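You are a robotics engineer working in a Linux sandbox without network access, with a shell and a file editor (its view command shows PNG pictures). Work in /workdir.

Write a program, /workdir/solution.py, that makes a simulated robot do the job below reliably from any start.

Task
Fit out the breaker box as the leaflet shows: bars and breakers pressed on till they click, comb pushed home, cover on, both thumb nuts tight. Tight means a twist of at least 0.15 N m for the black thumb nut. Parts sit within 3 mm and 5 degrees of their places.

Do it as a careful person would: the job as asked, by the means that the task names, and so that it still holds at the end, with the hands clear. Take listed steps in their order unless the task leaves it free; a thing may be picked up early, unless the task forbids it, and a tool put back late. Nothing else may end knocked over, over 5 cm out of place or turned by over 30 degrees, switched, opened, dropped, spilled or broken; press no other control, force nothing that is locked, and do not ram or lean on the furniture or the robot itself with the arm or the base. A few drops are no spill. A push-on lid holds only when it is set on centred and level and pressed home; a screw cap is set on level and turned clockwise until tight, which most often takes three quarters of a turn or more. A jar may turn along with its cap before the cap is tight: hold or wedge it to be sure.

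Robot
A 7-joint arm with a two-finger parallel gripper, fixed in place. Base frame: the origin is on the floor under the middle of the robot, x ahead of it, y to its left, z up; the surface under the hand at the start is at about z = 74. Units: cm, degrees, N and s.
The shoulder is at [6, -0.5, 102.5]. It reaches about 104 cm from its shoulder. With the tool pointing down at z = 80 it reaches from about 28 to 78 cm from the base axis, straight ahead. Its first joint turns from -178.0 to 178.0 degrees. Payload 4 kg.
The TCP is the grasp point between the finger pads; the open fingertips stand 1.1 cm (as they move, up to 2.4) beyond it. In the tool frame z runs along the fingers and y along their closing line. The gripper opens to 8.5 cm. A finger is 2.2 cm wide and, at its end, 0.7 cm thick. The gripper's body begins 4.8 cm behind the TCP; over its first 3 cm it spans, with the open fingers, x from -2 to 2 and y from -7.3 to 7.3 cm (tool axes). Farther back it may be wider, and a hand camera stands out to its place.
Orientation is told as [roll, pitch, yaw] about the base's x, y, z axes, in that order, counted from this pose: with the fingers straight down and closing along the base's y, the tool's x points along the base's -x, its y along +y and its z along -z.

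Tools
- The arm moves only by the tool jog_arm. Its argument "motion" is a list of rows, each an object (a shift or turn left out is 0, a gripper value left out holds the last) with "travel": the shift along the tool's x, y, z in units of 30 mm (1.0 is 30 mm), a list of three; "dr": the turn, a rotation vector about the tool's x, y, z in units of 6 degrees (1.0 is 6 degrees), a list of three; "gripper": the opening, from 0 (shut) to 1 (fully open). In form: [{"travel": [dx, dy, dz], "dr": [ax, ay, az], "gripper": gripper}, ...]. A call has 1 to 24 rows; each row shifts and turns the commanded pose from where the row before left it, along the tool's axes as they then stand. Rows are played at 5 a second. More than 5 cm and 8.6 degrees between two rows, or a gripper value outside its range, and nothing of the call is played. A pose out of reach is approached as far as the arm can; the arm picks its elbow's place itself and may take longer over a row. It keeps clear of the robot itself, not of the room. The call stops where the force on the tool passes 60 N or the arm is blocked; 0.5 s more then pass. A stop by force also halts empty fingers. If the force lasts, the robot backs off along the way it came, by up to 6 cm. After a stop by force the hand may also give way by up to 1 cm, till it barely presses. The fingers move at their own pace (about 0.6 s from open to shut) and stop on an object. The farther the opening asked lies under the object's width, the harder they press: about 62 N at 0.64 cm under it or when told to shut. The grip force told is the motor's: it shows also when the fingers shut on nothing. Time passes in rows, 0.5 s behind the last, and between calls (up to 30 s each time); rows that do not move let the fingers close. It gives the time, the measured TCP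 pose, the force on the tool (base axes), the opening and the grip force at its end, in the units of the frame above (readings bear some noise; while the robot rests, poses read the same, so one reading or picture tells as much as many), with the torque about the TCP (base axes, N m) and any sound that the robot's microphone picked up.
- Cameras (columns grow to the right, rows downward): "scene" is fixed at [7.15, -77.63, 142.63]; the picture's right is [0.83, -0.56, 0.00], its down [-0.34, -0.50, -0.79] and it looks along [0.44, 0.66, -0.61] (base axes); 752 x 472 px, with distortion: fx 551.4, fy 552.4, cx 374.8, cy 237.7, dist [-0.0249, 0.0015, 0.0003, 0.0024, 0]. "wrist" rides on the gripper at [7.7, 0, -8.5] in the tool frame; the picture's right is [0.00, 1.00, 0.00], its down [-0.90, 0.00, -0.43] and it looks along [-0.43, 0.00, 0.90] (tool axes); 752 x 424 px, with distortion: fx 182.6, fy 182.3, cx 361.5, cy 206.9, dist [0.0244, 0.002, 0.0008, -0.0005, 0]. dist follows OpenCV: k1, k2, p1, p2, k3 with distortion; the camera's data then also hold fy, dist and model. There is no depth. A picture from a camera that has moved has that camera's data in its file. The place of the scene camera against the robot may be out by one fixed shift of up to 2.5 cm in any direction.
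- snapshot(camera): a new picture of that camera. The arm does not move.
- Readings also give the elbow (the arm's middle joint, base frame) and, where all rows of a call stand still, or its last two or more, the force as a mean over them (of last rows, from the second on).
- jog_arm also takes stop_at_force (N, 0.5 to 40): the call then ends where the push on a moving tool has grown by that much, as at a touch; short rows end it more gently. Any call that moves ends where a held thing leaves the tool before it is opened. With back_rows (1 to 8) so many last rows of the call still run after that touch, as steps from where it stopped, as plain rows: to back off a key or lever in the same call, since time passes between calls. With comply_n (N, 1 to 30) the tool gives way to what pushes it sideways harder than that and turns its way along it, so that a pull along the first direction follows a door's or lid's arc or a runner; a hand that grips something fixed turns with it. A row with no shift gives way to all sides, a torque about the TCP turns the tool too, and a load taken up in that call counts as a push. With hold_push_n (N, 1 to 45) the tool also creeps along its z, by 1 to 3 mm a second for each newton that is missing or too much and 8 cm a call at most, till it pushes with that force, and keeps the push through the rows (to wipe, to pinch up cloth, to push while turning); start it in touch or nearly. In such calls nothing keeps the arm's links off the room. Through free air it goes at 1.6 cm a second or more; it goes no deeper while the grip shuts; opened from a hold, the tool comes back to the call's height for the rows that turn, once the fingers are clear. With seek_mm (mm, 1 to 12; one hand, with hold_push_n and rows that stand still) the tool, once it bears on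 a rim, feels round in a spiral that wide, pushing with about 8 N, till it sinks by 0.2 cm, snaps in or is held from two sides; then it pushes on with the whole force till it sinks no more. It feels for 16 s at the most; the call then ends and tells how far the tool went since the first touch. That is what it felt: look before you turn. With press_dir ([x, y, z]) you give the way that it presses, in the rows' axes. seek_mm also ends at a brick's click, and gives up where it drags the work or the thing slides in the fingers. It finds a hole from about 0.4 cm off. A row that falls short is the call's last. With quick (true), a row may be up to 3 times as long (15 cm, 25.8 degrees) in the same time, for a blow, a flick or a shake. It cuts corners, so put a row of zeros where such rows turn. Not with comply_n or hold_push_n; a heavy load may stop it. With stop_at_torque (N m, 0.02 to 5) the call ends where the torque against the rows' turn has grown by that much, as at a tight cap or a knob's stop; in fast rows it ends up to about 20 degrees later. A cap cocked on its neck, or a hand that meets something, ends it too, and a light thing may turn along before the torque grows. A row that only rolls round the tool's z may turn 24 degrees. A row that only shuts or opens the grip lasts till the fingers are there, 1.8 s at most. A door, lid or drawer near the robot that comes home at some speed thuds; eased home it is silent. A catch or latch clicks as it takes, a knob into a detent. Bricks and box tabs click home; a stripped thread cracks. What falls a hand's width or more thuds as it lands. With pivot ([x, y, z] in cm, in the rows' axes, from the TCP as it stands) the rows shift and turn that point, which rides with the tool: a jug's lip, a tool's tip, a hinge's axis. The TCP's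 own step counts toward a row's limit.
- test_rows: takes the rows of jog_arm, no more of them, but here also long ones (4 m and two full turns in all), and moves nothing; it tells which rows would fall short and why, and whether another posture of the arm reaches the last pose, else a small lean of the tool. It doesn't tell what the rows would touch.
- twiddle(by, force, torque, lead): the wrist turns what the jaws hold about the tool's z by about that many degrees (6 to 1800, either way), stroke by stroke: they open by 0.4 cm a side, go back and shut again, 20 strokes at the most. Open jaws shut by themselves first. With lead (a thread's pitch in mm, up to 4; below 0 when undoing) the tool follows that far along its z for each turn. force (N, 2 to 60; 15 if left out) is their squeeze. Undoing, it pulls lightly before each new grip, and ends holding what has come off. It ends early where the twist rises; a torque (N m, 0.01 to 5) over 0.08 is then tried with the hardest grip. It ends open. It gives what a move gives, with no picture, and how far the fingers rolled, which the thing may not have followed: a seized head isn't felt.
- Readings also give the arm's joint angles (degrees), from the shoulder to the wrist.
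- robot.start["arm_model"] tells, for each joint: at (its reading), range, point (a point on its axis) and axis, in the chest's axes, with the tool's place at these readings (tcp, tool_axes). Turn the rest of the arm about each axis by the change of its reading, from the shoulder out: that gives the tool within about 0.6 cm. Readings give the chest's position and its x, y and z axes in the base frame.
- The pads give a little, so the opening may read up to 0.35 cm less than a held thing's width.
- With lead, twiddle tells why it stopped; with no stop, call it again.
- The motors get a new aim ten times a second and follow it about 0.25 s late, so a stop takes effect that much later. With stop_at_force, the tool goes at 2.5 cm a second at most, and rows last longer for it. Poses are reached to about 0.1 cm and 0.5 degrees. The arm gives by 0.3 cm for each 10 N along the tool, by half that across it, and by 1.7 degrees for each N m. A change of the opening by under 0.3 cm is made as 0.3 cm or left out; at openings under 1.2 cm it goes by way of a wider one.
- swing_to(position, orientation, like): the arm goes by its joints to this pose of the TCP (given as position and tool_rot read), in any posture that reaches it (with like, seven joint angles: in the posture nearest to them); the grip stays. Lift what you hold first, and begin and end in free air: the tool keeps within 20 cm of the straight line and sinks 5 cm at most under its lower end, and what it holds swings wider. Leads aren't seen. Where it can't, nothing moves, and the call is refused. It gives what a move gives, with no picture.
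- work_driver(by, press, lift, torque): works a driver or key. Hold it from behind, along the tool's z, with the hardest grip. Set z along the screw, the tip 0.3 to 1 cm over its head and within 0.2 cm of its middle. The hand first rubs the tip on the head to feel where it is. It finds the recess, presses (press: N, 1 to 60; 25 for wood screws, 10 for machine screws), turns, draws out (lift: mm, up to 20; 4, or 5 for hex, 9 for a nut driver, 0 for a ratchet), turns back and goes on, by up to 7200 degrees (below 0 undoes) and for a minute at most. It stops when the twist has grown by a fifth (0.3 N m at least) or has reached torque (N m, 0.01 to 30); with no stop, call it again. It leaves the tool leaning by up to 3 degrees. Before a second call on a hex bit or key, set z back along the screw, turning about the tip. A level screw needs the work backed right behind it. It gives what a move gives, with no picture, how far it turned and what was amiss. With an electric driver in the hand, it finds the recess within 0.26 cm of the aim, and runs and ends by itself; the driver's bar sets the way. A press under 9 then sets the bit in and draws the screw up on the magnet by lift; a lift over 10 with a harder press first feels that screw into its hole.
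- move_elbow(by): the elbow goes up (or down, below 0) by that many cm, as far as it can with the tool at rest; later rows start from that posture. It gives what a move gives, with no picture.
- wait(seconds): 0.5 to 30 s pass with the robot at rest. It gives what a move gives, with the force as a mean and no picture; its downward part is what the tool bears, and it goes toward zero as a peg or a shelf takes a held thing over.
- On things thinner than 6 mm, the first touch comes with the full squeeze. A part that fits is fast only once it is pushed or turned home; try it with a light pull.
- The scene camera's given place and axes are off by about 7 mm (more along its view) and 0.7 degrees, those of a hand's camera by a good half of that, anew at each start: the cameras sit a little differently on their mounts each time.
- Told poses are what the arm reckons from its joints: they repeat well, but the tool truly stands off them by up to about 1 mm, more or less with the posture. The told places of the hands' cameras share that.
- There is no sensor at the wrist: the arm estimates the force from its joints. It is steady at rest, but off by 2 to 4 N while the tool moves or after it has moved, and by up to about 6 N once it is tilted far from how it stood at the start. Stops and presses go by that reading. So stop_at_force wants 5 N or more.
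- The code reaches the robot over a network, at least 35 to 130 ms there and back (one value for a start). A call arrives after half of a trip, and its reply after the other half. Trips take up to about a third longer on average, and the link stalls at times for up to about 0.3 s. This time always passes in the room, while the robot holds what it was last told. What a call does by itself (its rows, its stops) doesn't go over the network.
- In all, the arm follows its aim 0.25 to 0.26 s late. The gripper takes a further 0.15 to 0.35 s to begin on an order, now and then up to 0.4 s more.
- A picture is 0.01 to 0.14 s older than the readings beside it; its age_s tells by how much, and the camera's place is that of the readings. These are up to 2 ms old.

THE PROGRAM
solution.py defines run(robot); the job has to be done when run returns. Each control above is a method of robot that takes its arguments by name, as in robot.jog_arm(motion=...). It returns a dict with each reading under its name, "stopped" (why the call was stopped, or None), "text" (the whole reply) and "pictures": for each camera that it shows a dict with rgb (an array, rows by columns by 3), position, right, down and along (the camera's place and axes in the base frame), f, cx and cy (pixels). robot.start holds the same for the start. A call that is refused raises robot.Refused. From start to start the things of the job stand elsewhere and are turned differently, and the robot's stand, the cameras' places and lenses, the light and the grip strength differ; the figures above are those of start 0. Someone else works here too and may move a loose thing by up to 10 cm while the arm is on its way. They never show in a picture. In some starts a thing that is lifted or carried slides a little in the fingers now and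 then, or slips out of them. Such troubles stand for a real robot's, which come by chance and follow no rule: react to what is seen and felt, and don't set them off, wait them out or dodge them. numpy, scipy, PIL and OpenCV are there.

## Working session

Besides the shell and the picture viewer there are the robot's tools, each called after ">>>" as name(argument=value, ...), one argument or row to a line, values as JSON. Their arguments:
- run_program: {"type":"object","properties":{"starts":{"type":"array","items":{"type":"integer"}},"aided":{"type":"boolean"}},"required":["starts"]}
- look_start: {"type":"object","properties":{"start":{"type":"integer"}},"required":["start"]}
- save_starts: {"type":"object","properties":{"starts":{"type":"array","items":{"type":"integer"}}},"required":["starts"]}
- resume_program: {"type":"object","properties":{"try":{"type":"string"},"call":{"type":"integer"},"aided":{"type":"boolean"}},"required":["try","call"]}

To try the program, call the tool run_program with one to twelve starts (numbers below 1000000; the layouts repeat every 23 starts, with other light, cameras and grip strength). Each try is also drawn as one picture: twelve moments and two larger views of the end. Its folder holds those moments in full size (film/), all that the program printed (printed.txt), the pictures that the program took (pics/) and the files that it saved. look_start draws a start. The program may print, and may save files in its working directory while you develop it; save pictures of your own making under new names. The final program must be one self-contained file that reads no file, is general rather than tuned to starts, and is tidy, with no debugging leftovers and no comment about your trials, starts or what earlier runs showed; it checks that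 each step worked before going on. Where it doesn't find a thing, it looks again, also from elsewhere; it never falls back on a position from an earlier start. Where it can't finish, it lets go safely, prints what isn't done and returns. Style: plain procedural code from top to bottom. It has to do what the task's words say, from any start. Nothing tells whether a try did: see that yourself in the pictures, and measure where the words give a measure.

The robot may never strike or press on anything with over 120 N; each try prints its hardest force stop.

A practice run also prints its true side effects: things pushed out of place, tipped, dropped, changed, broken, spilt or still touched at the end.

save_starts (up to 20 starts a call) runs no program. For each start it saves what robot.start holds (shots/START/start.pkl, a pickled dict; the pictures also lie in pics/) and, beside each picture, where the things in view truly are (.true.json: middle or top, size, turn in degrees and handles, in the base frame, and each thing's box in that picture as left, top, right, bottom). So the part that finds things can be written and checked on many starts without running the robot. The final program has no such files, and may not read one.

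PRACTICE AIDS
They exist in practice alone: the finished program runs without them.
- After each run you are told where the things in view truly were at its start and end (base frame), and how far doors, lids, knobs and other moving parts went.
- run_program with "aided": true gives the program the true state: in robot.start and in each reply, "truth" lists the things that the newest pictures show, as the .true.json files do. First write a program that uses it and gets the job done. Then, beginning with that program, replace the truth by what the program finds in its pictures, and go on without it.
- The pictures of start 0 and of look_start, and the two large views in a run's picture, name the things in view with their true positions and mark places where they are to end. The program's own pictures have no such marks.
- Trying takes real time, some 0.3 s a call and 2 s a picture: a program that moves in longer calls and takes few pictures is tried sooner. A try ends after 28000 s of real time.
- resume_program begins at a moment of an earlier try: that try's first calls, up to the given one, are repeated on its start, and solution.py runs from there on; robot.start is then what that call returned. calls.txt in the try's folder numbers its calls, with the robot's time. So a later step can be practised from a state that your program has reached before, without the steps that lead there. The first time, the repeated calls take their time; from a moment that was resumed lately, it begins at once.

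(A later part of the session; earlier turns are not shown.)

```bash
cd /workdir; cat src/40_arm.py; cat src/60_plan.py
```

```text
# ---------------------------------------------------------------- the arm

def take_readings(reply):
    world['tcp'] = frame(reply['position'], Rotation.from_euler('xyz', reply['tool_rot'], degrees=True).as_matrix() @ DOWN)
    world['force'] = np.array(reply['force'], float)
    world['width'] = reply['grip_width']
    world['joints'] = np.array(reply['joint angles'], float)
    world['sounds'] += str(reply.get('heard', ''))
    if world['held']:
        world['poses'][world['held']] = world['tcp'] @ world['in hand']


def rows_through(start, poses, step, angle):
    rows = []
    for pose in poses:
        distance, degrees = apart(start, pose)
        count = int(max(1, np.ceil(distance / step), np.ceil(degrees / angle)))
        shift, rotation = (pose[:3, 3] - start[:3, 3]) / count, start[:3, :3]
        spin = twist(rotation.T @ pose[:3, :3]) / count
        for _ in range(count):
            rows.append({'travel': (rotation.T @ shift / 3).tolist(), 'dr': (spin / 6).tolist()})
            rotation = rotation @ Rotation.from_rotvec(spin, degrees=True).as_matrix()
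        start = pose
    return rows


def move(poses, step=4.9, **options):
    """Moves the tool through the poses; returns why it ended early, or nothing."""
    rows = rows_through(world['aim'], poses, step, 8.4)
    for first in range(0, len(rows), 24):
        reply = world['robot'].jog_arm(motion=rows[first:first + 24], **options)
        take_readings(reply)
        reason = reply['stopped'] or next((key for key in reply if 'out of reach' in key), '')
        if reason:
            world['aim'] = world['tcp']
        if world['held'] and abs(world['width'] - world['held width']) > 0.6:
            world['aim'] = world['tcp']
            world['lost'].append(world['held'])
            world['held'] = None
            raise Setback('it slipped out of the fingers')
        if reason:
            return reason
    world['aim'] = poses[-1]
    if np.linalg.norm(world['force']) < 5:
        error = inverse(world['aim']) @ world['tcp']
        world['aim'] = world['aim'] @ nudge(0.3 * np.r_[error[:3, 3], twist(error[:3, :3])])
    return ''


def set_fingers(width):
    world['held'] = None
    take_readings(world['robot'].jog_arm(motion=[{'gripper': float(np.clip(width / 8.5, 0, 1))}]))


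def lower(pose, force=7):
    """Goes down to a pose, slowly at the end, or to a touch; returns how far above the pose it stopped."""
    height = world['aim'][2, 3] - pose[2, 3]
    move([shifted(pose, rise * Z) for rise in (1.2, 0.9, 0.6, 0.3) if rise < height] + [pose], stop_at_force=force)
    return world['tcp'][2, 3] - pose[2, 3]


def tool_pose(position, roll=0.0, lean=(0, 0, 0)):
    """The tool, pointing down but for its lean; at roll 0 its camera is on the side away from the robot."""
    flat = turn(Z, heading(position) + 180 + roll) @ DOWN
    return frame(position, Rotation.from_rotvec(lean, degrees=True).as_matrix() @ flat)


def roll_of(poses):
    side, axis = poses[..., :3, 0], poses[..., :3, 2]
    return wrap(heading(side + axis * side[..., 2:] / (1.000001 - axis[..., 2:])) - heading(poses[..., :3, 3]))


def tilt_of(poses):
    return np.degrees(np.arccos(np.clip(-poses[..., 2, 2], -1, 1)))


def spare_reach(poses):
    """How far, in cm, poses stay inside the arm's stretch, fold and wrist bend."""
    upper, fore, hand = world['links']
    axis = poses[..., :3, 2]
    wrist = poses[..., :3, 3] - hand * axis
    line = wrist - world['shoulder'][2] * Z - world['shoulder'][0] * unit(wrist * [1, 1, 0])
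    distance = np.linalg.norm(line, axis=-1)
    along = unit(line)
    cosine = np.clip((distance ** 2 + fore ** 2 - upper ** 2) / (2 * distance * fore), -1, 1)[..., None]
    forearm = along * cosine - unit(Z - along * along[..., 2:]) * np.sqrt(1 - cosine ** 2)
    bend = np.degrees(np.arccos(np.clip((forearm * axis).sum(-1), -1, 1)))
    return np.minimum(np.minimum(upper + fore - distance, distance - 26), (112 - bend) / 3)


def stand_gap(points):
    """How far points are in front of the leaflet stands, which lean back from their foot line."""
    rise = points[..., 2] - TABLE_Z
    lean = np.where(np.abs(points[..., 1] - world['middle stand']) < 17, 0.577 * rise, np.minimum(0.2 + 0.3 * rise, 4))
    return world['foot'] + lean + 99 * (rise > 29) - points[..., 0]


def bulk():
    """Points of the hand and of what it holds, in the tool's frame."""
    points = surface(hand_solids(world['width']), 3)
    if world['held']:
        points = np.vstack([points, apply(world['in hand'], corners(SOLIDS[world['held']]).reshape(-1, 3))])
    return points


def above(pose, points):
    return shifted(pose, max(0, TRAVEL_Z - apply(pose, points)[:, 2].min()) * Z)


def in_the_clear(pose, points):
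    """The pose, moved up and toward the robot till it is clear of the things and the stands and well within reach."""
    pose = above(pose, points)
    pose = shifted(pose, min(0, stand_gap(apply(pose, points)).min() - 2) * X)
    outward = unit(pose[:3, 3] * [1, 1, 0])
    tries = np.array([shifted(pose, -step * outward) for step in np.r_[0:25:0.5, 0:-20:-0.5]])
    return tries[np.minimum(spare_reach(tries), 2.5).argmax()]


def route(start, roll, target, points, count=0):
    """Poses that lead from start, which has the given roll, to target without rolling past the wrist's limit."""
    ends = [np.r_[pose[:3, 3], spin, unit(np.cross(-Z, pose[:3, 2])) * tilt_of(pose)]
            for pose, spin in ((start, roll), (target, roll_of(target)))]
    change = ends[1] - ends[0]
    count = count or int(max(np.linalg.norm(change[:3]) / 4.2, np.linalg.norm(change[3:]) / 7)) + 1
    between = [ends[0] + share * change for share in np.arange(1, count) / count]
    return [in_the_clear(tool_pose(state[:3], state[3], state[4:]), points) for state in between] + [target]


def present_roll():
    roll = roll_of(world['aim'])
    return roll if abs(roll) < 135 else roll + 360 * round((world['joints'][4] + world['joints'][6] - roll) / 360)


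def rise():
    pose = above(world['aim'], bulk())
    if pose[2, 3] > world['aim'][2, 3] + 0.3:
        move([pose], step=2)


def unwind():
    """Goes high up and swings to a posture with the elbow up and all joints far from their ends."""
    x, y, z = world['aim'][:3, 3]
    move([shifted(world['aim'], [min(0, 50 - x), 0, max(0, TABLE_Z + 28 - z)])])
    position = np.array([46, np.clip(y, -30, 30), TABLE_Z + 32])
    yaw = float(heading(position))
    take_readings(world['robot'].swing_to(position=position.tolist(), orientation=[0, 0, wrap(yaw + 180)],
                                          like=[yaw, 20, 0, 80, 0, 80, 0]))
    world['aim'] = world['tcp']


def travel(target):
    """Goes up, and then over the things to a pose that is itself above them."""
    for _ in range(2):
        rise()
        if not move(route(world['aim'], present_roll(), target, bulk())) or apart(world['tcp'], target)[0] < 1:
            return
        rise()
        unwind()
    raise Setback('the arm was stopped on its way')


def within_reach(*poses):
    """Whether the arm can go from where it is down to each of the poses in turn."""
    points, start, roll, path = bulk(), world['aim'], present_roll(), []
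    for pose in poses:
        hover = above(pose, points)
        path += route(start, roll, hover, points, 9) + [pose, hover]
        start, roll = hover, roll_of(hover)
    rows = rows_through(world['aim'], path[:-1], 200, 170)
    return 'would fall short' not in world['robot'].test_rows(motion=rows)


# ---------------------------------------------------------------- planning grasps

def grip_faces(name):
    """Where the pads may hold a thing: closing axis, box, leans about that axis and shifts along x."""
    slight, steep = [0, 15, -15, 25, -25], [35, 40, 45, 50, 55]
    if 'bar' in name:
        all_round = [quarter + lean for quarter in (0, 90, 180, 270) for lean in slight + steep]
        return [(1, block(-2.8, 2.8, -0.7, 0.7, 0.55, 1.4), slight, [0]),
                (0, block(-2.8, 2.8, -0.7, 0.7, 0, 1.4), all_round, [0]),
                (2, block(-2.8, 2.8, -0.7, 0.7, 0, 2.2), [side + lean for side in (0, 180) for lean in slight + [40, -40]], [0])]
    if 'nut' in name:
        return [(1, block(-1.24, 1.24, -1.24, 1.24, 0.1, 1.4), slight, [0])]
    if name == 'comb':
        return [(1, block(-5.5, 5.5, -0.6, 0.6, 0.7, 1.6), slight, [0, 2.5, -2.5])]
    if name == 'cover':
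        return [(1, block(-4.45, 4.45, 3.15, 4.55, 4.3, 5.5), slight + [8, -8], [0, 1.5, -1.5, 3, -3])]
    if name == 'base':
        return [(1, block(-8.2, 8.2, -1.75, 1.75, 0.8, 1.4), slight, [0])]
    half = MODELS[name][0, 1]
    nose = block(-half, half, -2.25, 2.25, 4.5, 6.4)
    sideways = [side * lean for side in (1, -1) for lean in steep + [65, 75, 90]]
    return [(1, nose, slight + sideways, [0.35 * (half < 1)]), (0, block(-half, half, -2.25, 2.25, 4.9, 6.4), slight, [0])]


def grasps(name):
    """The tool's poses in a thing's frame, each with the width held and with what it costs to mount the thing so."""
    found = []
    for axis, box, leans, shifts in grip_faces(name):
        low, high, closing = np.array(box[0:6:2]), np.array(box[1:6:2]), np.eye(3)[axis]
        width = high[axis] - low[axis]
        for lean in leans:
            way = turn(closing, lean) @ (-Y if axis == 2 else -Z)
            side = np.sign(way) * (np.abs(way) > 0.5) * (high - low < 4)
            if axis == 1:
                side[2] = -1
            margin = 0.15 if abs(lean) < 30 else 0.22
            tip = (low + high) / 2 + side * ((high - low) / 2 - margin - 1.1 * np.sqrt(np.abs(1 - way ** 2)))
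            for shift in shifts:
                mounting = 0 if lean == 0 and axis == 1 else np.inf
                if name in ('comb', 'cover'):
                    mounting = 0.3 * abs(lean) + abs(shift)
                position = tip + shift * X * (side[0] == 0) - fingertip(width) * way
                for sign in (1, -1):
                    tool = frame(position, np.column_stack([np.cross(sign * closing, way), sign * closing, way]))
                    found += [{'tool': frame(rotation=turn(Z, spin)) @ tool, 'width': width, 'mounting': mounting}
                              for spin in range(0, 180 if 'nut' in name else 1, 30)]
    return found


def askew(hold, degrees):
    """A grasp's tool pose, tipped about the fingertips so that one finger is lower than the other."""
    tip, spare = fingertip(hold['width']), (hold['width'] / 2 + 0.7) * np.sin(np.radians(abs(degrees)))
    return hold['tool'] @ frame((tip - spare) * Z, turn(X, degrees)) @ frame(-tip * Z)


def map_cells(points):
    return np.clip(10 * points[..., 0], 0, 1199).astype(np.int32), np.clip(10 * points[..., 1] + 900, 0, 1799).astype(np.int32)


def height_maps(*ignored):
    """The heights of the table and the things in cells of 1 mm, with the things widened by a narrow and a wide margin."""
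    heights = np.full((1200, 1800), TABLE_Z, np.float32)
    heights[:int(10 * world['front']) + 5] -= 4
    boxes = [box for solids, pose in bodies_but(*ignored) for box in apply(pose, corners(solids))]
    for box in sorted(boxes, key=lambda box: box[:, 2].max()):
        cv2.fillConvexPoly(heights, cv2.convexHull(np.column_stack(map_cells(box)[::-1])), box[:, 2].max())
    return [cv2.dilate(heights, np.ones((size, size))) for size in (3, 11)]


def hold_costs(tools, holds, maps, lift=TRAVEL_Z - TABLE_Z, collision=np.inf):
    """How awkward it is to come down into tool poses, of which each row has one for each grasp."""
    tilt, roll = tilt_of(tools), np.abs(roll_of(tools))
    reach = np.minimum(spare_reach(tools), spare_reach(frame(lift * Z) @ tools))
    costs = tilt / 15 + np.maximum(roll - 110, 0) / 12 + 1.5 * np.maximum(4 - reach, 0)
    costs[(tilt > 57) | (np.abs(tools[..., 2, 1]) > 0.3) | (roll > 155) | (reach < 0.6)] = np.inf
    for width in {hold['width'] for hold in holds}:
        shut, wide = hand_solids(width), hand_solids(min(width + 1.2, 8.5))
        fingers, body = surface(np.vstack([shut[:10], wide[:10]]), 0.75), surface(wide[10:], 1.5)
        for k in [k for k, hold in enumerate(holds) if hold['width'] == width]:
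            for stride in (13, 1):
                rows = np.flatnonzero(np.isfinite(costs[:, k]))
                turned = tools[rows, k].astype(np.float32).transpose(0, 2, 1)
                near, far = (points[::stride].astype(np.float32) @ turned[:, :3, :3] + turned[:, 3:, :3] for points in (fingers, body))
                tight, loose, bulky = ((points[..., 2] - heights[map_cells(points)]).min(1, initial=9)
                                       for points, heights in ((near, maps[0]), (near, maps[1]), (far, maps[1])))
                gap = np.minimum(stand_gap(near).min(1, initial=9), stand_gap(far).min(1, initial=9))
                costs[rows, k] += np.where((tight < 0.03) | (bulky < 0.4) | (gap < 0.3), collision, 0)
                if stride == 1:
                    costs[rows, k] += 5 * (loose < 0.03) + 3 * np.maximum(1.4 - np.minimum(bulky, gap), 0)
    return costs


def free_places(name, rests, maps):
    """A sample of the poses where the thing could rest on the table with room round it."""
    draw = np.random.default_rng(world['plans'])
    spots = np.mgrid[world['front'] + 2:world['foot']:1.5, -56:56:1.5, 0:1].reshape(3, -1).T
    places = []
    for rotation in [turn(Z, yaw) @ rest for rest in rests for yaw in range(0, 360, 15)]:
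        box = corners(MODELS[name]).reshape(-1, 3)
        low, high = box.min(0) - 0.8, box.max(0) + 0.8
        pose = resting(name, rotation)
        rim = apply(pose, surface(np.array([block(*np.c_[low, high].ravel())]), 1.2))
        rim = rim[rim[:, 2] < rim[:, 2].min() + 0.1] * [1, 1, 0]
        free = spots[(maps[1][map_cells(spots[:, None] + rim)] == TABLE_Z).all(1) & (spots[:, 0] + rim[:, 0].max() < world['foot'])]
        places += [shifted(pose, spot) for spot in draw.permutation(free)[:60 // len(rests)]]
    return np.array(places).reshape(-1, 4, 4)


def seats(name):
    """The thing's seat in the base's frame, in each turn that leaves it looking the same."""
    step = 30 if 'nut' in name else 180 if 'bar' in name else 360
    return [frame(SEATS[name], turn(Z, spin)) for spin in range(0, 360, step)]


def plan(name, ignored=(), away_from=None):
    """The next move of a thing: a grasp, and either its seat or a place on the table to take it anew.

    With away_from, the move that puts it out of the way of that other thing. None if there is no way.
    """
    world['plans'] += 1
    pose, holds, maps = world['poses'][name], grasps(name), height_maps(name, *ignored)
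    tools = np.array([hold['tool'] for hold in holds])
    # A light, thin thing may be taken with the fingers askew: it turns to them as they shut.
    picks = np.array([[pose @ askew(hold, degrees) for hold in holds] for degrees in (0, 13, -13)])
    here = hold_costs(picks, holds, maps)
    here[1:] += [5 if hold['width'] < 2.6 and name != 'cover' else np.inf for hold in holds]
    skews, here = np.array([0, 13, -13])[here.argmin(0)], here.min(0)
    goals = np.array([world['poses']['base'] @ seat for seat in seats(name)])
    ends = hold_costs(goals[:, None] @ tools, holds, maps, TRAVEL_Z - goals[0, 2, 3], 0) + [hold['mounting'] for hold in holds]
    ends -= min(ends.min(), 99)
    places, stage = np.zeros((0, 4, 4)), np.zeros((0, len(holds)))
    if away_from is not None or (here + ends).min() > 6:
        places = free_places(name, RESTS[name][:1 if name in ('comb', 'cover') else 3], maps)
        stage = 1.5 * hold_costs(places[:, None] @ tools, holds, maps)
    distance = np.linalg.norm(places[:, :2, 3] - pose[:2, 3], axis=1)
    rest = np.full(len(places), np.inf)
    for _ in range(3):
        onward = np.minimum(ends.min(0), (stage + rest[:, None]).min(0, initial=np.inf))
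        rest = 10 + (stage + onward).min(1)
    if away_from is not None:
        ends += np.inf
        gap = np.linalg.norm(places[:, :2, 3] - middle_of(away_from, world['poses'][away_from])[:2], axis=1)
        rest += np.where(gap < (22 if away_from == 'base' else 14), np.inf, -0.3 * np.minimum(gap, 30))
    totals = here + np.vstack([ends, stage + (rest + 0.03 * distance)[:, None]])
    targets = np.concatenate([goals, places])
    for _ in range(15):
        row, k = np.unravel_index(totals.argmin(), totals.shape)
        pick = askew(holds[k], skews[k])
        if not np.isfinite(totals[row, k]):
            break
        if not within_reach(pose @ pick):
            totals[:, k] = np.inf
        elif not within_reach(pose @ pick, targets[row] @ tools[k]):
            totals[np.abs(targets[:, :3, :3] - targets[row, :3, :3]).max((1, 2)) < 0.3, k] = np.inf
        else:
            return dict(holds[k], name=name, pick=pick, place=targets[row], seat=seats(name)[row] if row < len(goals) else None)
    return None


def plan_with_room(name):
    """The thing's next move or, where it is hemmed in, the move of a neighbour that makes room."""
    move_now = plan(name)
    middle = middle_of(name, world['poses'][name])
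    loose = sorted((other for other in world['poses'] if other not in (name, 'base', 'cover')),
                   key=lambda other: np.hypot(*(middle_of(other, world['poses'][other]) - middle)[:2]))
    for group in [[other] for other in loose[:3]] + [loose[:2], loose[:4], loose]:
        if not move_now and group and plan(name, ignored=group):
            move_now = next(filter(None, (plan(other, away_from=name) for other in group)), None)
    if not move_now:
        raise Stuck('no way to take the ' + name)
    return move_now
```

```bash
cd /workdir; cat src/50_look.py; cat src/20_models.py; cat dev_log.py
```

```text
# ---------------------------------------------------------------- looking

def take_view():
    take_readings(world['robot'].wait(seconds=0.5))
    return make_view(world['robot'].snapshot(camera='wrist')['pictures']['wrist'])


def view_from(x, y, height, yaw=180, lean=0):
    """A view with the camera about this high over x, y."""
    rotation = turn(Y, -lean) @ turn(Z, yaw) @ DOWN
    travel(in_the_clear(frame([x, y, TABLE_Z + height] - rotation @ CAMERA, rotation), bulk()))
    view = take_view()
    if world['held']:
        mask_out(view, SOLIDS[world['held']], world['poses'][world['held']])
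    return view


def scan(ys, height):
    """Views along the strip of table in front of the stands."""
    ys = sorted(ys, reverse=bool(world['tcp'][1, 3] > np.mean(ys)))
    return [view_from(world['foot'] - 14, y, height, lean=13) for y in ys]


def identify(views, low, high, least):
    """Takes each lost thing that the views show well enough between y = low and high."""
    for name in [name for name in EASIEST_FIRST if name in world['lost']]:
        quality, pose = find(name, views, np.array([world['front'], low]), np.array([world['foot'], high]))
        if quality >= least:
            world['poses'][name] = pose
            world['lost'].remove(name)


def search():
    """Finds the lost things: near where they were, and then all along the table from several places."""
    places = [middle_of(name, world['poses'].pop(name))[1] for name in world['lost'] if name in world['poses']]
    if places:
        low, high = min(places), max(places)
        identify(scan(np.linspace(low - 8, high + 8, 3 + int((high - low) / 12)), 29), low - 15, high + 15, 0.42)
    for first, height, least in ((-44, 29, 0.42), (-51, 25, 0.4), (-48, 33, 0.33)):
        if world['lost']:
            identify(scan(np.arange(first, 58, 15.5), height), -64, 64, least)
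    if world['lost']:
        raise Stuck('not found: ' + ', '.join(world['lost']))


def calibrate(high, close):
    """Finds how the camera truly sits on the hand, from views of the base; True if they then all agree."""
    results = []
    for shift in sorted(np.mgrid[-1:2, -1:2, 0:1].reshape(3, -1).T, key=np.linalg.norm):
        world['mount'] = frame(0.8 * shift)
        poses = fit(world['poses'], high, (8, 4, 2))
        for reaches in ((12, 8, 4), (6, 3, 2, 2)):
            poses = fit(poses, high + close, reaches, calibrate=True)
        results.append((min(support('base', poses['base'], [view])[0] for view in close), world['mount'], poses))
        if results[-1][0] > 0.7:
            break
    agreement, world['mount'], world['poses'] = max(results, key=lambda result: result[0])
    return agreement > 0.55


def survey():
    """Finds the table's free strip, the base, the camera's place and all the parts."""
    unwind()
    for _ in range(3):
        high = [view_from(59, y, 44, lean=15) for y in sorted((-30, 0, 30), reverse=bool(world['tcp'][1, 3] > 0))]
        world['front'], world['foot'] = find_strip(high)
        for view in high:
            balance(view)
        world.update({'poses': {}, 'lost': ['base']})
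        identify(high, -50, 50, 0.3)
        search()
        x, world['middle stand'] = world['poses']['base'][:2, 3]
        close = [view_from(min(x, world['foot'] - 13), world['middle stand'], height, yaw)
                 for yaw, height in ((90, 31), (90, 21), (270, 21), (270, 31))]
        if calibrate(high, close):
            break
    world['lost'] = list(SEATS)
    search()


def look(*names):
    """Refines the poses of the held thing, the named ones and those nearby.

    Returns False if one was not where it had been; it has then been searched for.
    """
    view, poses, held = take_view(), world['poses'], world['held']
    if held:
        poses[held] = refine(held, poses[held], [view], 0.78)[0]
        world['in hand'] = inverse(world['tcp']) @ poses[held]
    for name, pose in list(poses.items()):
        if name != held and (name in names or np.hypot(*(pose - world['tcp'])[:2, 3]) < 18):
            fitted, quality, edges = refine(name, pose, [view], 0.7 if name in names else 0.45)
            least = (0.42 if name in names else 0.25 * (edges > 60)) * 0.6 ** world['doubts'].get(name, 0)
            if quality < least:
                world['lost'].append(name)
                world['doubts'][name] = world['doubts'].get(name, 0) + 1
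            elif name in names or quality > 0.6 and edges > 60:
                poses[name] = fitted
    if not world['lost']:
        return True
    search()
    return False

# ---------------------------------------------------------------- models
# A solid is a row x0, x1, y0, y1, z0, z1, paint, round. A part's x points right as seen from
# its front, its y to the back; its origin is the middle of its underside.

TABLE, BLACK, GREY, WHITE, RED, CREAM, BLUE, GREEN, ORANGE, BRASS, STEEL, SHELL, COPPER, LIGHT_PRINT, DARK_PRINT = range(15)
PAINTS = np.array([[1, 1, 1], [.11, .09, .08], [.38, .36, .35], [1.35, 1.27, 1.2], [1.2, .17, .12], [1.3, 1.14, .75],
                   [.23, .57, 1.13], [.33, .86, .3], [1.36, .7, .2], [.75, .5, .17], [1, .92, .82], [.82, .79, .74],
                   [.7, .25, .1], [.95, .9, .88], [.9, .85, .8]])


def block(x0, x1, y0, y1, z0, z1, paint=BLACK):
    return [min(x0, x1), max(x0, x1), min(y0, y1), max(y0, y1), z0, z1, paint, 0]


def post(x, y, radius, z0, z1, paint=BLACK):
    return [x - radius, x + radius, y - radius, y + radius, z0, z1, paint, 1]


def base_solids():
    solids = [block(-10.9, 10.9, -7.9, 7.9, 0, 0.8, SHELL), block(-8.2, 8.2, -1.75, 1.75, 0.8, 1.4, STEEL),
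              block(-4, 7.6, -7.7, -4.12, 0.8, 2, GREY)]
    solids += [block(x - 0.7, x + 0.7, -0.24, 0.24, 1.4, 1.401) for x in np.arange(-3, 4) * 2.2]
    for s in (-1, 1):
        solids += [block(-11, 11, s * 7.7, s * 8, 0, 1.8, SHELL), block(s * 10.7, s * 11, -8, 8, 0, 1.8, SHELL),
                   post(s * 9.7, s * 6.4, 0.6, 0.8, 5.5, SHELL), post(s * 9.7, s * 6.4, 0.3, 5.5, 7.6, STEEL)]
    for x, paint in ((-4.5, BLUE), (3.5, GREEN)):
        solids += [block(x - 3.1, x + 3.1, 5.2, 7.2, 0.8, 1.2, paint)]
        solids += [block(x + s * 2.85, x + s * 3.1, 5.2, 7.2, 0.8, 1.5, paint) for s in (-1, 1)]
    return solids


def breaker_solids(half, paint, lever):
    solids = [block(-half, half, -4, -1.8, 0, 0.6, paint), block(-half, half, 1.8, 4, 0, 0.6, paint),
              block(-half, half, -3.1, 4, 0.6, 4.5, paint), block(-half, half, -4, 0, 0.6, 1.5, paint),
              block(-half, half, -4, 0, 2.05, 4.5, paint), block(-half, half, -2.25, 2.25, 4.5, 6.4, paint),
              block(0.17 - half, half - 0.17, -1.7, 0.1, 6.4, 6.401),
              block(0.3 - half, half - 0.3, -1.5, -0.7, 6.4, 7.1, lever)]
    solids += [post(x, y, 0.36, 4.5, 4.501, SHELL) for x in {0.87 - half, half - 0.87} for y in (-3.2, 3.2)]
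    if paint in (GREY, BLACK):
        solids.append(block(-0.7, 0.7, 0.8, 1.5, 6.4, 6.401, LIGHT_PRINT))
    return solids


def bar_solids(paint):
    solids = [block(-2.78, 2.78, -0.7, 0.7, 0, 1.38, paint), block(-2.58, 2.58, -0.44, 0.44, 1.38, 2.18, BRASS)]
    for x in np.arange(-2.5, 3) * 0.805:
        solids += [post(x, 0, 0.24, 2.18, 2.32, STEEL), block(x - 0.17, x + 0.17, -0.441, 0.441, 1.59, 1.93)]
    return solids


def comb_solids():
    teeth = [block(x - 0.25, x + 0.25, 0.6, 1.5, 0.5, 0.7, COPPER) for x in np.arange(-2.5, 3) * 1.8]
    return [block(-5.5, 5.5, -0.6, 0.6, 0, 1.6, ORANGE)] + teeth


def cover_solids():
    solids = [block(-4.45, 4.45, 3.15, 4.55, 4, 5.5, WHITE), block(-6.8, -5.2, -4.1, -3.3, 4, 4.001, DARK_PRINT)]
    for s in (-1, 1):
        solids += [block(-11, 11, s * 2.35, s * 8, 3.97, 4, WHITE), block(s * 7.4, s * 11, -8, 8, 3.97, 4, WHITE),
                   block(-11, 11, s * 7.7, s * 8, 0, 4, WHITE), block(s * 10.7, s * 11, -8, 8, 0, 4, WHITE),
                   post(s * 9.7, s * 6.4, 0.37, 4, 4.001)]
    return solids


MODELS = {name: np.array(solids, float) for name, solids in {
    'base': base_solids(), 'cover': cover_solids(), 'comb': comb_solids(),
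    'blue bar': bar_solids(BLUE), 'green bar': bar_solids(GREEN),
    'main switch': breaker_solids(1.76, RED, BLACK), 'earth leakage unit': breaker_solids(1.76, CREAM, BLUE),
    'white breaker': breaker_solids(0.87, WHITE, BLACK), 'black breaker': breaker_solids(0.87, BLACK, WHITE),
    'first grey breaker': breaker_solids(0.87, GREY, BLACK), 'second grey breaker': breaker_solids(0.87, GREY, BLACK),
    'first nut': [post(0, 0, 1.24, 0, 1.4)], 'second nut': [post(0, 0, 1.24, 0, 1.4)]}.items()}
SOLIDS = dict(MODELS)                       # here the base grows by each part that is fitted to it

# The ways a thing can rest on the table, upright first.
RESTS = {name: [np.eye(3)] + [turn(axis, angle) for axis, angle in (
    () if name in ('base', 'cover') or 'nut' in name else
    ((X, 90), (X, 180)) if 'bar' in name or name == 'comb' else ((Y, 90), (Y, -90)))] for name in SOLIDS}


def corners(solids):
    return solids[:, [(i, j, k) for i in (0, 1) for j in (2, 3) for k in (4, 5)]]


def surface(solids, spacing):
    """Points all over the faces of solids."""
    clouds = []
    for solid in solids:
        low, high = solid[0:6:2], solid[1:6:2]
        ticks = [np.linspace(-1, 1, int(np.ceil(size / spacing)) + 1) for size in high - low]
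        cube = np.stack(np.meshgrid(*ticks), -1).reshape(-1, 3)
        cube = cube[np.abs(cube).max(1) == 1]
        if solid[7]:
            cube[:, :2] = unit(cube[:, :2]) * np.abs(cube[:, :2]).max(1, keepdims=True)
        clouds.append((low + high) / 2 + cube * (high - low) / 2)
    return np.vstack(clouds)


def resting(name, rotation, x=0.0, y=0.0):
    """The pose of a thing on the table with its middle over x, y."""
    points = corners(SOLIDS[name]).reshape(-1, 3)
    middle = rotation @ (points.min(0) + points.max(0)) / 2
    return frame([x - middle[0], y - middle[1], TABLE_Z - (points @ rotation[2]).min()], rotation)


def middle_of(name, pose):
    points = corners(SOLIDS[name]).reshape(-1, 3)
    return apply(pose, (points.min(0) + points.max(0)) / 2)


def fingertip(width):
    """How far the fingertips stand beyond the TCP at an opening."""
    return np.sqrt(5.75 ** 2 - (width / 2 - 0.57) ** 2) - 3.36


def hand_solids(width):
    """The hand in the tool's frame: ten solids for the fingers, then its body and the camera."""
    half, tip = width / 2, fingertip(width)
    solids = []
    for s in (-1, 1):
        solids += [block(-1.1, 1.1, s * half, s * (half + 0.7), tip - 0.65, tip),
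                   block(-1.1, 1.1, s * half, s * (half + 1.1), tip - 3.9, tip - 0.65),
                   block(-1.4, 1.4, s * half, s * (half + 2.1), tip - 4.5, tip - 3.9),
                   block(-1.4, 1.4, s * (half + 0.2), s * (half + 3.05), tip - 5.6, tip - 4.5),
                   block(-2, 2, s * (half + 0.2), s * (half + 3.05), -6.5, tip - 5.4)]
    reach = max(half + 3.05, 6.2)
    return np.array(solids + [block(-2, 2, -reach, reach, -9.3, -6), post(0, 0, 4.3, -34, -7.6),
                              block(3.8, 10.2, -1.5, 1.5, -13, -7.9), block(0, 7.8, -4.8, 4.8, -18.5, -14),
                              block(-6.3, -3.8, -2, 2, -13.5, -8.5)])



# ======== development logging (never part of the final file)
import pickle as _pk, time as _time, traceback as _tb
_L = open('log.txt', 'w'); _J = open('joints.txt', 'w'); _S = {'calls': 0, 't': 0, 'pics': 0, 'looks': [], 'truth': [], 'states': {}}
def _log(*a): print(f"{_S['calls']:4d} {_S['t']:5.0f}", *a, file=_L, flush=True)
def _r(v, n=2): return ' '.join(f"{x:.{n}f}" for x in np.ravel(v))
def _six(p): return _r(p[:3, 3]) + ' /' + _r(twist(p[:3, :3]), 1)
class _Robot:
    def __init__(s, r): s.r = r; s.start = r.start; s.Refused = r.Refused
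    def __getattr__(s, k):
        def call(**kw):
            rep = getattr(s.r, k)(**kw); _S['calls'] += 1; _S['t'] = rep.get('time_s', _S['t'])
            if 'joint angles' in rep: _print(_S['calls'], k, len(kw.get('motion', [])), _S['t'], rep['position'], rep['tool_rot'], rep['joint angles'], rep['force'], rep['grip_width'], file=_J, flush=True)
            if k == 'snapshot': _S['pics'] += 1; _S['truth'] = rep.get('truth', []); _S['pic'] = rep['pictures']['wrist']
            if k == 'twiddle': _log('twiddle', kw, rep['stopped'], rep.get('fingers rolled'), rep.get('strokes'), rep['position'], rep['tool_rot'], rep['ft_torque'])
            if k == 'test_rows' and 'would fall short' in rep: _log('short', len(kw['motion']), str(rep['would fall short'])[:150])
            if k == 'jog_arm' and (rep['stopped'] and 'changed by as much' not in rep['stopped'] or any('out of reach' in q for q in rep)): _log('STOP', rep['stopped'], [(q, rep[q]) for q in rep if 'out of reach' in q], rep['position'], rep['joint angles'], rep['force'])
            if rep.get('heard'): _log('heard', rep['heard'], 'F', rep['force'])
            return rep
        return call
_TN = {'base': 'base', 'cover': 'cover', 'comb': 'comb', 'blue bar': 'blue', 'green bar': 'green', 'main switch': 'red', 'earth leakage unit': 'leak', 'white breaker': 'white', 'black breaker': 'black b'}
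def _true(name, pose):
    key = _TN.get(name) or ('nut' if 'nut' in name else 'grey'); c = middle_of(name, pose) if name != 'base' else apply(pose, [0, 0, 3.8])
    ts = [t for t in _S['truth'] if key in t['name']]
    if not ts: return ''
    t = min(ts, key=lambda t: np.linalg.norm(c - t['centre']))
    return f"err[{_r(c - t['centre'])}" + (f" {wrap(2 * (heading(pose[:3, 0]) - t['yaw'])) / 2:.0f}" if 'nut' not in name and abs(pose[2, 0]) < .5 else '') + ']'
def _wrap(name, after, before=None):
    f = globals()[name]
    def g(*a, **k):
        b = before(*a, **k) if before else None
        out = f(*a, **k); after(out, b, *a, **k); return out
    globals()[name] = g
def _state(): return {k: (dict(v) if isinstance(v, dict) else list(v) if isinstance(v, list) else v) for k, v in world.items() if k != 'robot'}
def _view_after(view, b):
    _S['looks'].append(dict(world=_state(), base=SOLIDS['base'], pic={k: v for k, v in _S['pic'].items() if k != 'rgb'}, png=cv2.imencode('.webp', _S['pic']['rgb'][:320], [cv2.IMWRITE_WEBP_QUALITY, 101])[1], truth=_S['truth'], call=_S['calls'], asked=_S.pop('asked', None))); _S['view'] = view
_wrap('take_view', _view_after)
def _look_before(*names): _S['asked'] = names; return len(_S['looks'])
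def _look_after(ok, i, *names):
    old = _S['looks'][i]['world']; out = []
    if ok:
        for n in ([old['held']] if old['held'] else []) + list(names):
            d = inverse(old['tcp']) @ world['poses'][n] @ inverse(old['poses'][n]) @ old['tcp']; p = inverse(old['poses'][n]) @ world['poses'][n]
            q, e = support(n, world['poses'][n], [_S['view']]); out.append(f"{n}{'*' if n == old['held'] else ''} q{q:.2f}/{e} d[{_six(p)}] {_true(n, world['poses'][n])}")
    _log(f'look#{i}', ok, ' | '.join(out))
_wrap('look', _look_after, _look_before)
_wrap('find', lambda out, b, name, *a: _log('find', name, f'q{out[0]:.2f}', _r(middle_of(name, out[1]), 1) + ' up ' + _r(out[1][2, :3], 0) + f' yaw {heading(out[1][:3, 0]):.0f}' if out[1] is not None else ''))
_wrap('search', lambda *a: None, lambda: world['lost'] and _log('SEARCH', world['lost']))
_wrap('unwind', lambda *a: _log('unwind', world['joints']))
_wrap('survey', lambda *a: _log('survey', _r([world['front'], world['foot']], 1), 'mount', _six(world['mount'])))
_wrap('lower', lambda out, b, pose, force=7: _log(f'lower {out:.2f} F', _r(world['force'], 0), 'xy', _r((world['tcp'] - pose)[:2, 3])))
_wrap('rub', lambda *a: _log('rub z', _r(world['tcp'][2, 3] - a[1]), 'F', _r(world['force'], 0)), lambda o: world['tcp'][2, 3])
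_wrap('press_till_click', lambda out, b: _log('press', out, 'sank', _r(b - world['tcp'][2, 3]), 'F', _r(world['force'], 0), 'at', _six(inverse(world['poses']['base']) @ world['poses'][world['held']]) if world['held'] else ''), lambda: world['tcp'][2, 3])
_wrap('set_fingers', lambda out, b, w: w == 0 and _log('shut', world['width']))
def _grip_before(s):
    a = world['poses'][s['name']] @ s['pick']; b = s['place'] @ s['tool'] if 'place' in s else a
    _log(f"GRIP {s['name']} w{s['width']:.1f} at {_r(a[:3, 3], 0)} t{tilt_of(a):.0f} r{roll_of(a):.0f} > {'seat' if s.get('seat') is not None else _r(b[:3, 3], 0)} t{tilt_of(b):.0f} r{roll_of(b):.0f}")
_wrap('grip', lambda *a: None, _grip_before)
def _part_before(name): _S['states'][name] = (_S['calls'], _state(), SOLIDS['base']); _log('=====', name)
_wrap('fit_part', lambda *a: None, _part_before)
_print = print
def print(*a, **k):
    if 'file' in k: return _print(*a, **k)
    _log('PRINT', *a); _print(*a)
_run = run
def run(robot):
    global survey, SEATS
    t0 = _time.time()
    try:
        if _RESUME:
            def survey():
                aim = _RESUME[1]['aim']; world.update(_RESUME[1]); SOLIDS['base'] = _RESUME[2]; _S['calls'] = _RESUME[0]
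            part = fit_part
            globals()['fit_part'] = lambda name: part(name) if name in world['poses'] else None
        if _UNTIL:
            part2 = fit_part; names = list(SEATS)
            globals()['fit_part'] = lambda name: part2(name) if names.index(name) <= names.index(_UNTIL) else None
        _run(_Robot(robot))
    except Exception:
        _log(_tb.format_exc()); _print(_tb.format_exc()[-400:])
    finally:
        _log('END real', round(_time.time() - t0), 'cpu', round(_time.process_time()))
        _pk.dump({'looks': _S['looks'], 'states': _S['states']}, open('looks.pkl', 'wb'))
```

```bash
cd /workdir; grep -n -i -A14 "GRIP comb" runs/024_start0/log.txt | cut -c1-220 | head -70
```

```text
139: 337   562 GRIP comb w1.2 at 50 29 77 t0 r-43 > seat t0 r-74
140- 342   570 look#46 True comb q0.87/77 d[-0.00 -0.00 -0.00 /-0.0 0.0 -0.1] err[-0.09 0.06 -0.00 -0]
141- 344   576 lower 0.10 F -0 1 1 xy -0.12 -0.00
142- 345   577 shut 1.29
143- 349   583 look#47 True comb* q0.83/41 d[0.15 -0.05 -0.00 /-0.0 -0.0 -0.1] err[-0.05 -0.00 -0.00 0] | base q0.79/487 d[-0.02 -0.01 -0.00 /-0.0 -0.0 0.1] err[-0.08 0.07 0.01 0]
144- 351   589 lower -0.02 F -1 2 2 xy -0.01 0.02
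145- 353   590 look#48 True comb* q0.85/68 d[0.14 0.00 0.31 /0.1 -2.9 0.2] err[-0.01 -0.01 0.29 0] | base q0.65/488 d[0.02 0.02 0.00 /-0.0 -0.0 0.0] err[-0.06 0.05 0.01 0]
146- 355   622 lower 0.64 F -0 1 1 xy 0.08 -0.12
147- 355   622 PRINT Trying again: the comb did not reach its shelf
148- 361   632 look#49 True comb* q0.79/71 d[-0.08 0.12 0.00 /-0.0 -0.0 0.0] err[-0.12 0.08 0.31 0]
149- 362   639 lower 0.65 F 0 -0 2 xy -0.03 0.11
150: 366   642 GRIP comb w1.2 at 46 -17 77 t0 r-70 > seat t0 r106
151- 371   650 look#50 True comb q0.87/83 d[0.04 0.09 0.00 /-0.0 -0.0 0.1] err[-0.14 0.04 0.00 0]
152- 373   657 lower 0.02 F -1 0 1 xy -0.01 0.03
153- 374   659 shut 1.29
154- 379   668 look#51 True comb* q0.83/70 d[-0.11 -0.07 0.35 /0.3 3.1 0.1] err[-0.02 0.09 0.36 0] | base q0.70/680 d[0.00 -0.03 0.00 /-0.0 -0.0 -0.1] err[-0.08 0.04 0.01 0]
155- 381   702 lower -0.08 F 1 -0 0 xy 0.04 0.02
156- 383   703 look#52 True comb* q0.85/73 d[0.01 -0.01 0.00 /-0.0 0.0 0.0] err[-0.05 0.05 0.37 0] | base q0.57/557 d[-0.02 0.04 0.00 /-0.0 0.0 0.2] err[-0.05 0.06 0.01 0]
157- 385   735 lower 0.70 F -0 -1 2 xy 0.03 0.04
158- 385   735 PRINT Trying again: the comb did not reach its shelf
159- 391   744 look#53 True comb* q0.61/66 d[-0.06 0.15 -0.00 /-0.0 -0.0 -0.2] err[-0.18 -0.12 0.28 0]
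160- 392   751 lower 0.70 F -2 -0 0 xy -0.03 -0.06
161: 396   754 GRIP comb w1.2 at 46 -8 77 t0 r-80 > seat t0 r106
162- 400   757 look#54 True comb q0.83/83 d[-0.06 0.01 0.00 /-0.0 -0.0 0.0] err[-0.16 -0.06 0.00 0]
163- 402   763 lower -0.05 F 0 1 0 xy -0.03 0.04
164- 403   765 shut 1.29
165- 408   776 look#55 True comb* q0.82/69 d[0.01 -0.06 0.40 /0.1 2.8 0.0] err[-0.06 0.07 0.40 -0] | base q0.71/675 d[0.04 0.01 0.00 /-0.0 -0.0 -0.1] err[-0.06 0.02 0.01 0]
166- 410   783 lower -0.01 F 0 0 1 xy -0.01 -0.02
167- 412   784 look#56 True comb* q0.82/72 d[-0.06 -0.02 -0.00 /-0.0 0.0 0.1] err[-0.07 0.21 0.43 0] | base q0.56/555 d[-0.05 0.00 0.00 /0.0 0.0 0.2] err[-0.06 0.07 0.01 0]
168- 414   816 lower 0.75 F -0 -1 1 xy -0.01 0.07
169- 414   816 PRINT Trying again: the comb did not reach its shelf
170- 419   820 look#57 True comb* q0.74/69 d[0.05 0.01 0.00 /0.0 0.0 0.0] err[-0.02 0.10 0.40 1]
171- 420   830 lower 0.71 F 1 1 1 xy 0.00 0.05
172: 424   833 GRIP comb w1.2 at 45 -17 77 t0 r-69 > seat t0 r-74
173- 429   841 look#58 True comb q0.86/83 d[0.00 0.01 0.00 /-0.0 0.0 -0.1] err[-0.04 -0.00 0.00 -0]
174- 431   848 lower 0.04 F -0 1 2 xy -0.05 0.01
175- 432   850 shut 1.29
176- 436   854 look#59 True comb* q0.86/48 d[0.09 -0.04 0.26 /-0.3 -2.0 -0.1] err[0.02 -0.04 0.18 -0] | base q0.78/493 d[0.01 -0.01 -0.00 /-0.0 -0.0 0.0] err[-0.05 0.05 0.01 0]
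177- 438   861 lower 0.01 F -1 -0 1 xy 0.01 0.06
178- 440   862 look#60 True comb* q0.85/65 d[-0.02 -0.05 0.00 /0.0 -0.0 -0.1] err[-0.09 0.01 0.21 -0] | base q0.62/496 d[-0.00 -0.03 0.00 /-0.0 -0.0 0.1] err[-0.08 0.05 0.01 0]
179- 442   894 lower 0.46 F -2 1 1 xy 0.03 -0.03
180- 447   905 lower -0.02 F 0 -0 1 xy 0.02 0.06
181- 452   912 SEARCH ['comb']
182- 461   923 find comb q0.28 43.0 -27.3 74.8 up -0 0 1 yaw 90
183- 482   947 find comb q0.30 43.0 -26.6 74.8 up 0 -0 1 yaw 90
184- 506   973 find comb q0.27 43.2 -47.7 74.8 up -0 -0 1 yaw 90
185- 527   996 find comb q0.20 42.7 -53.6 74.8 up -0 0 1 yaw 87
186- 527   996 PRINT Stopped: not found: comb
```

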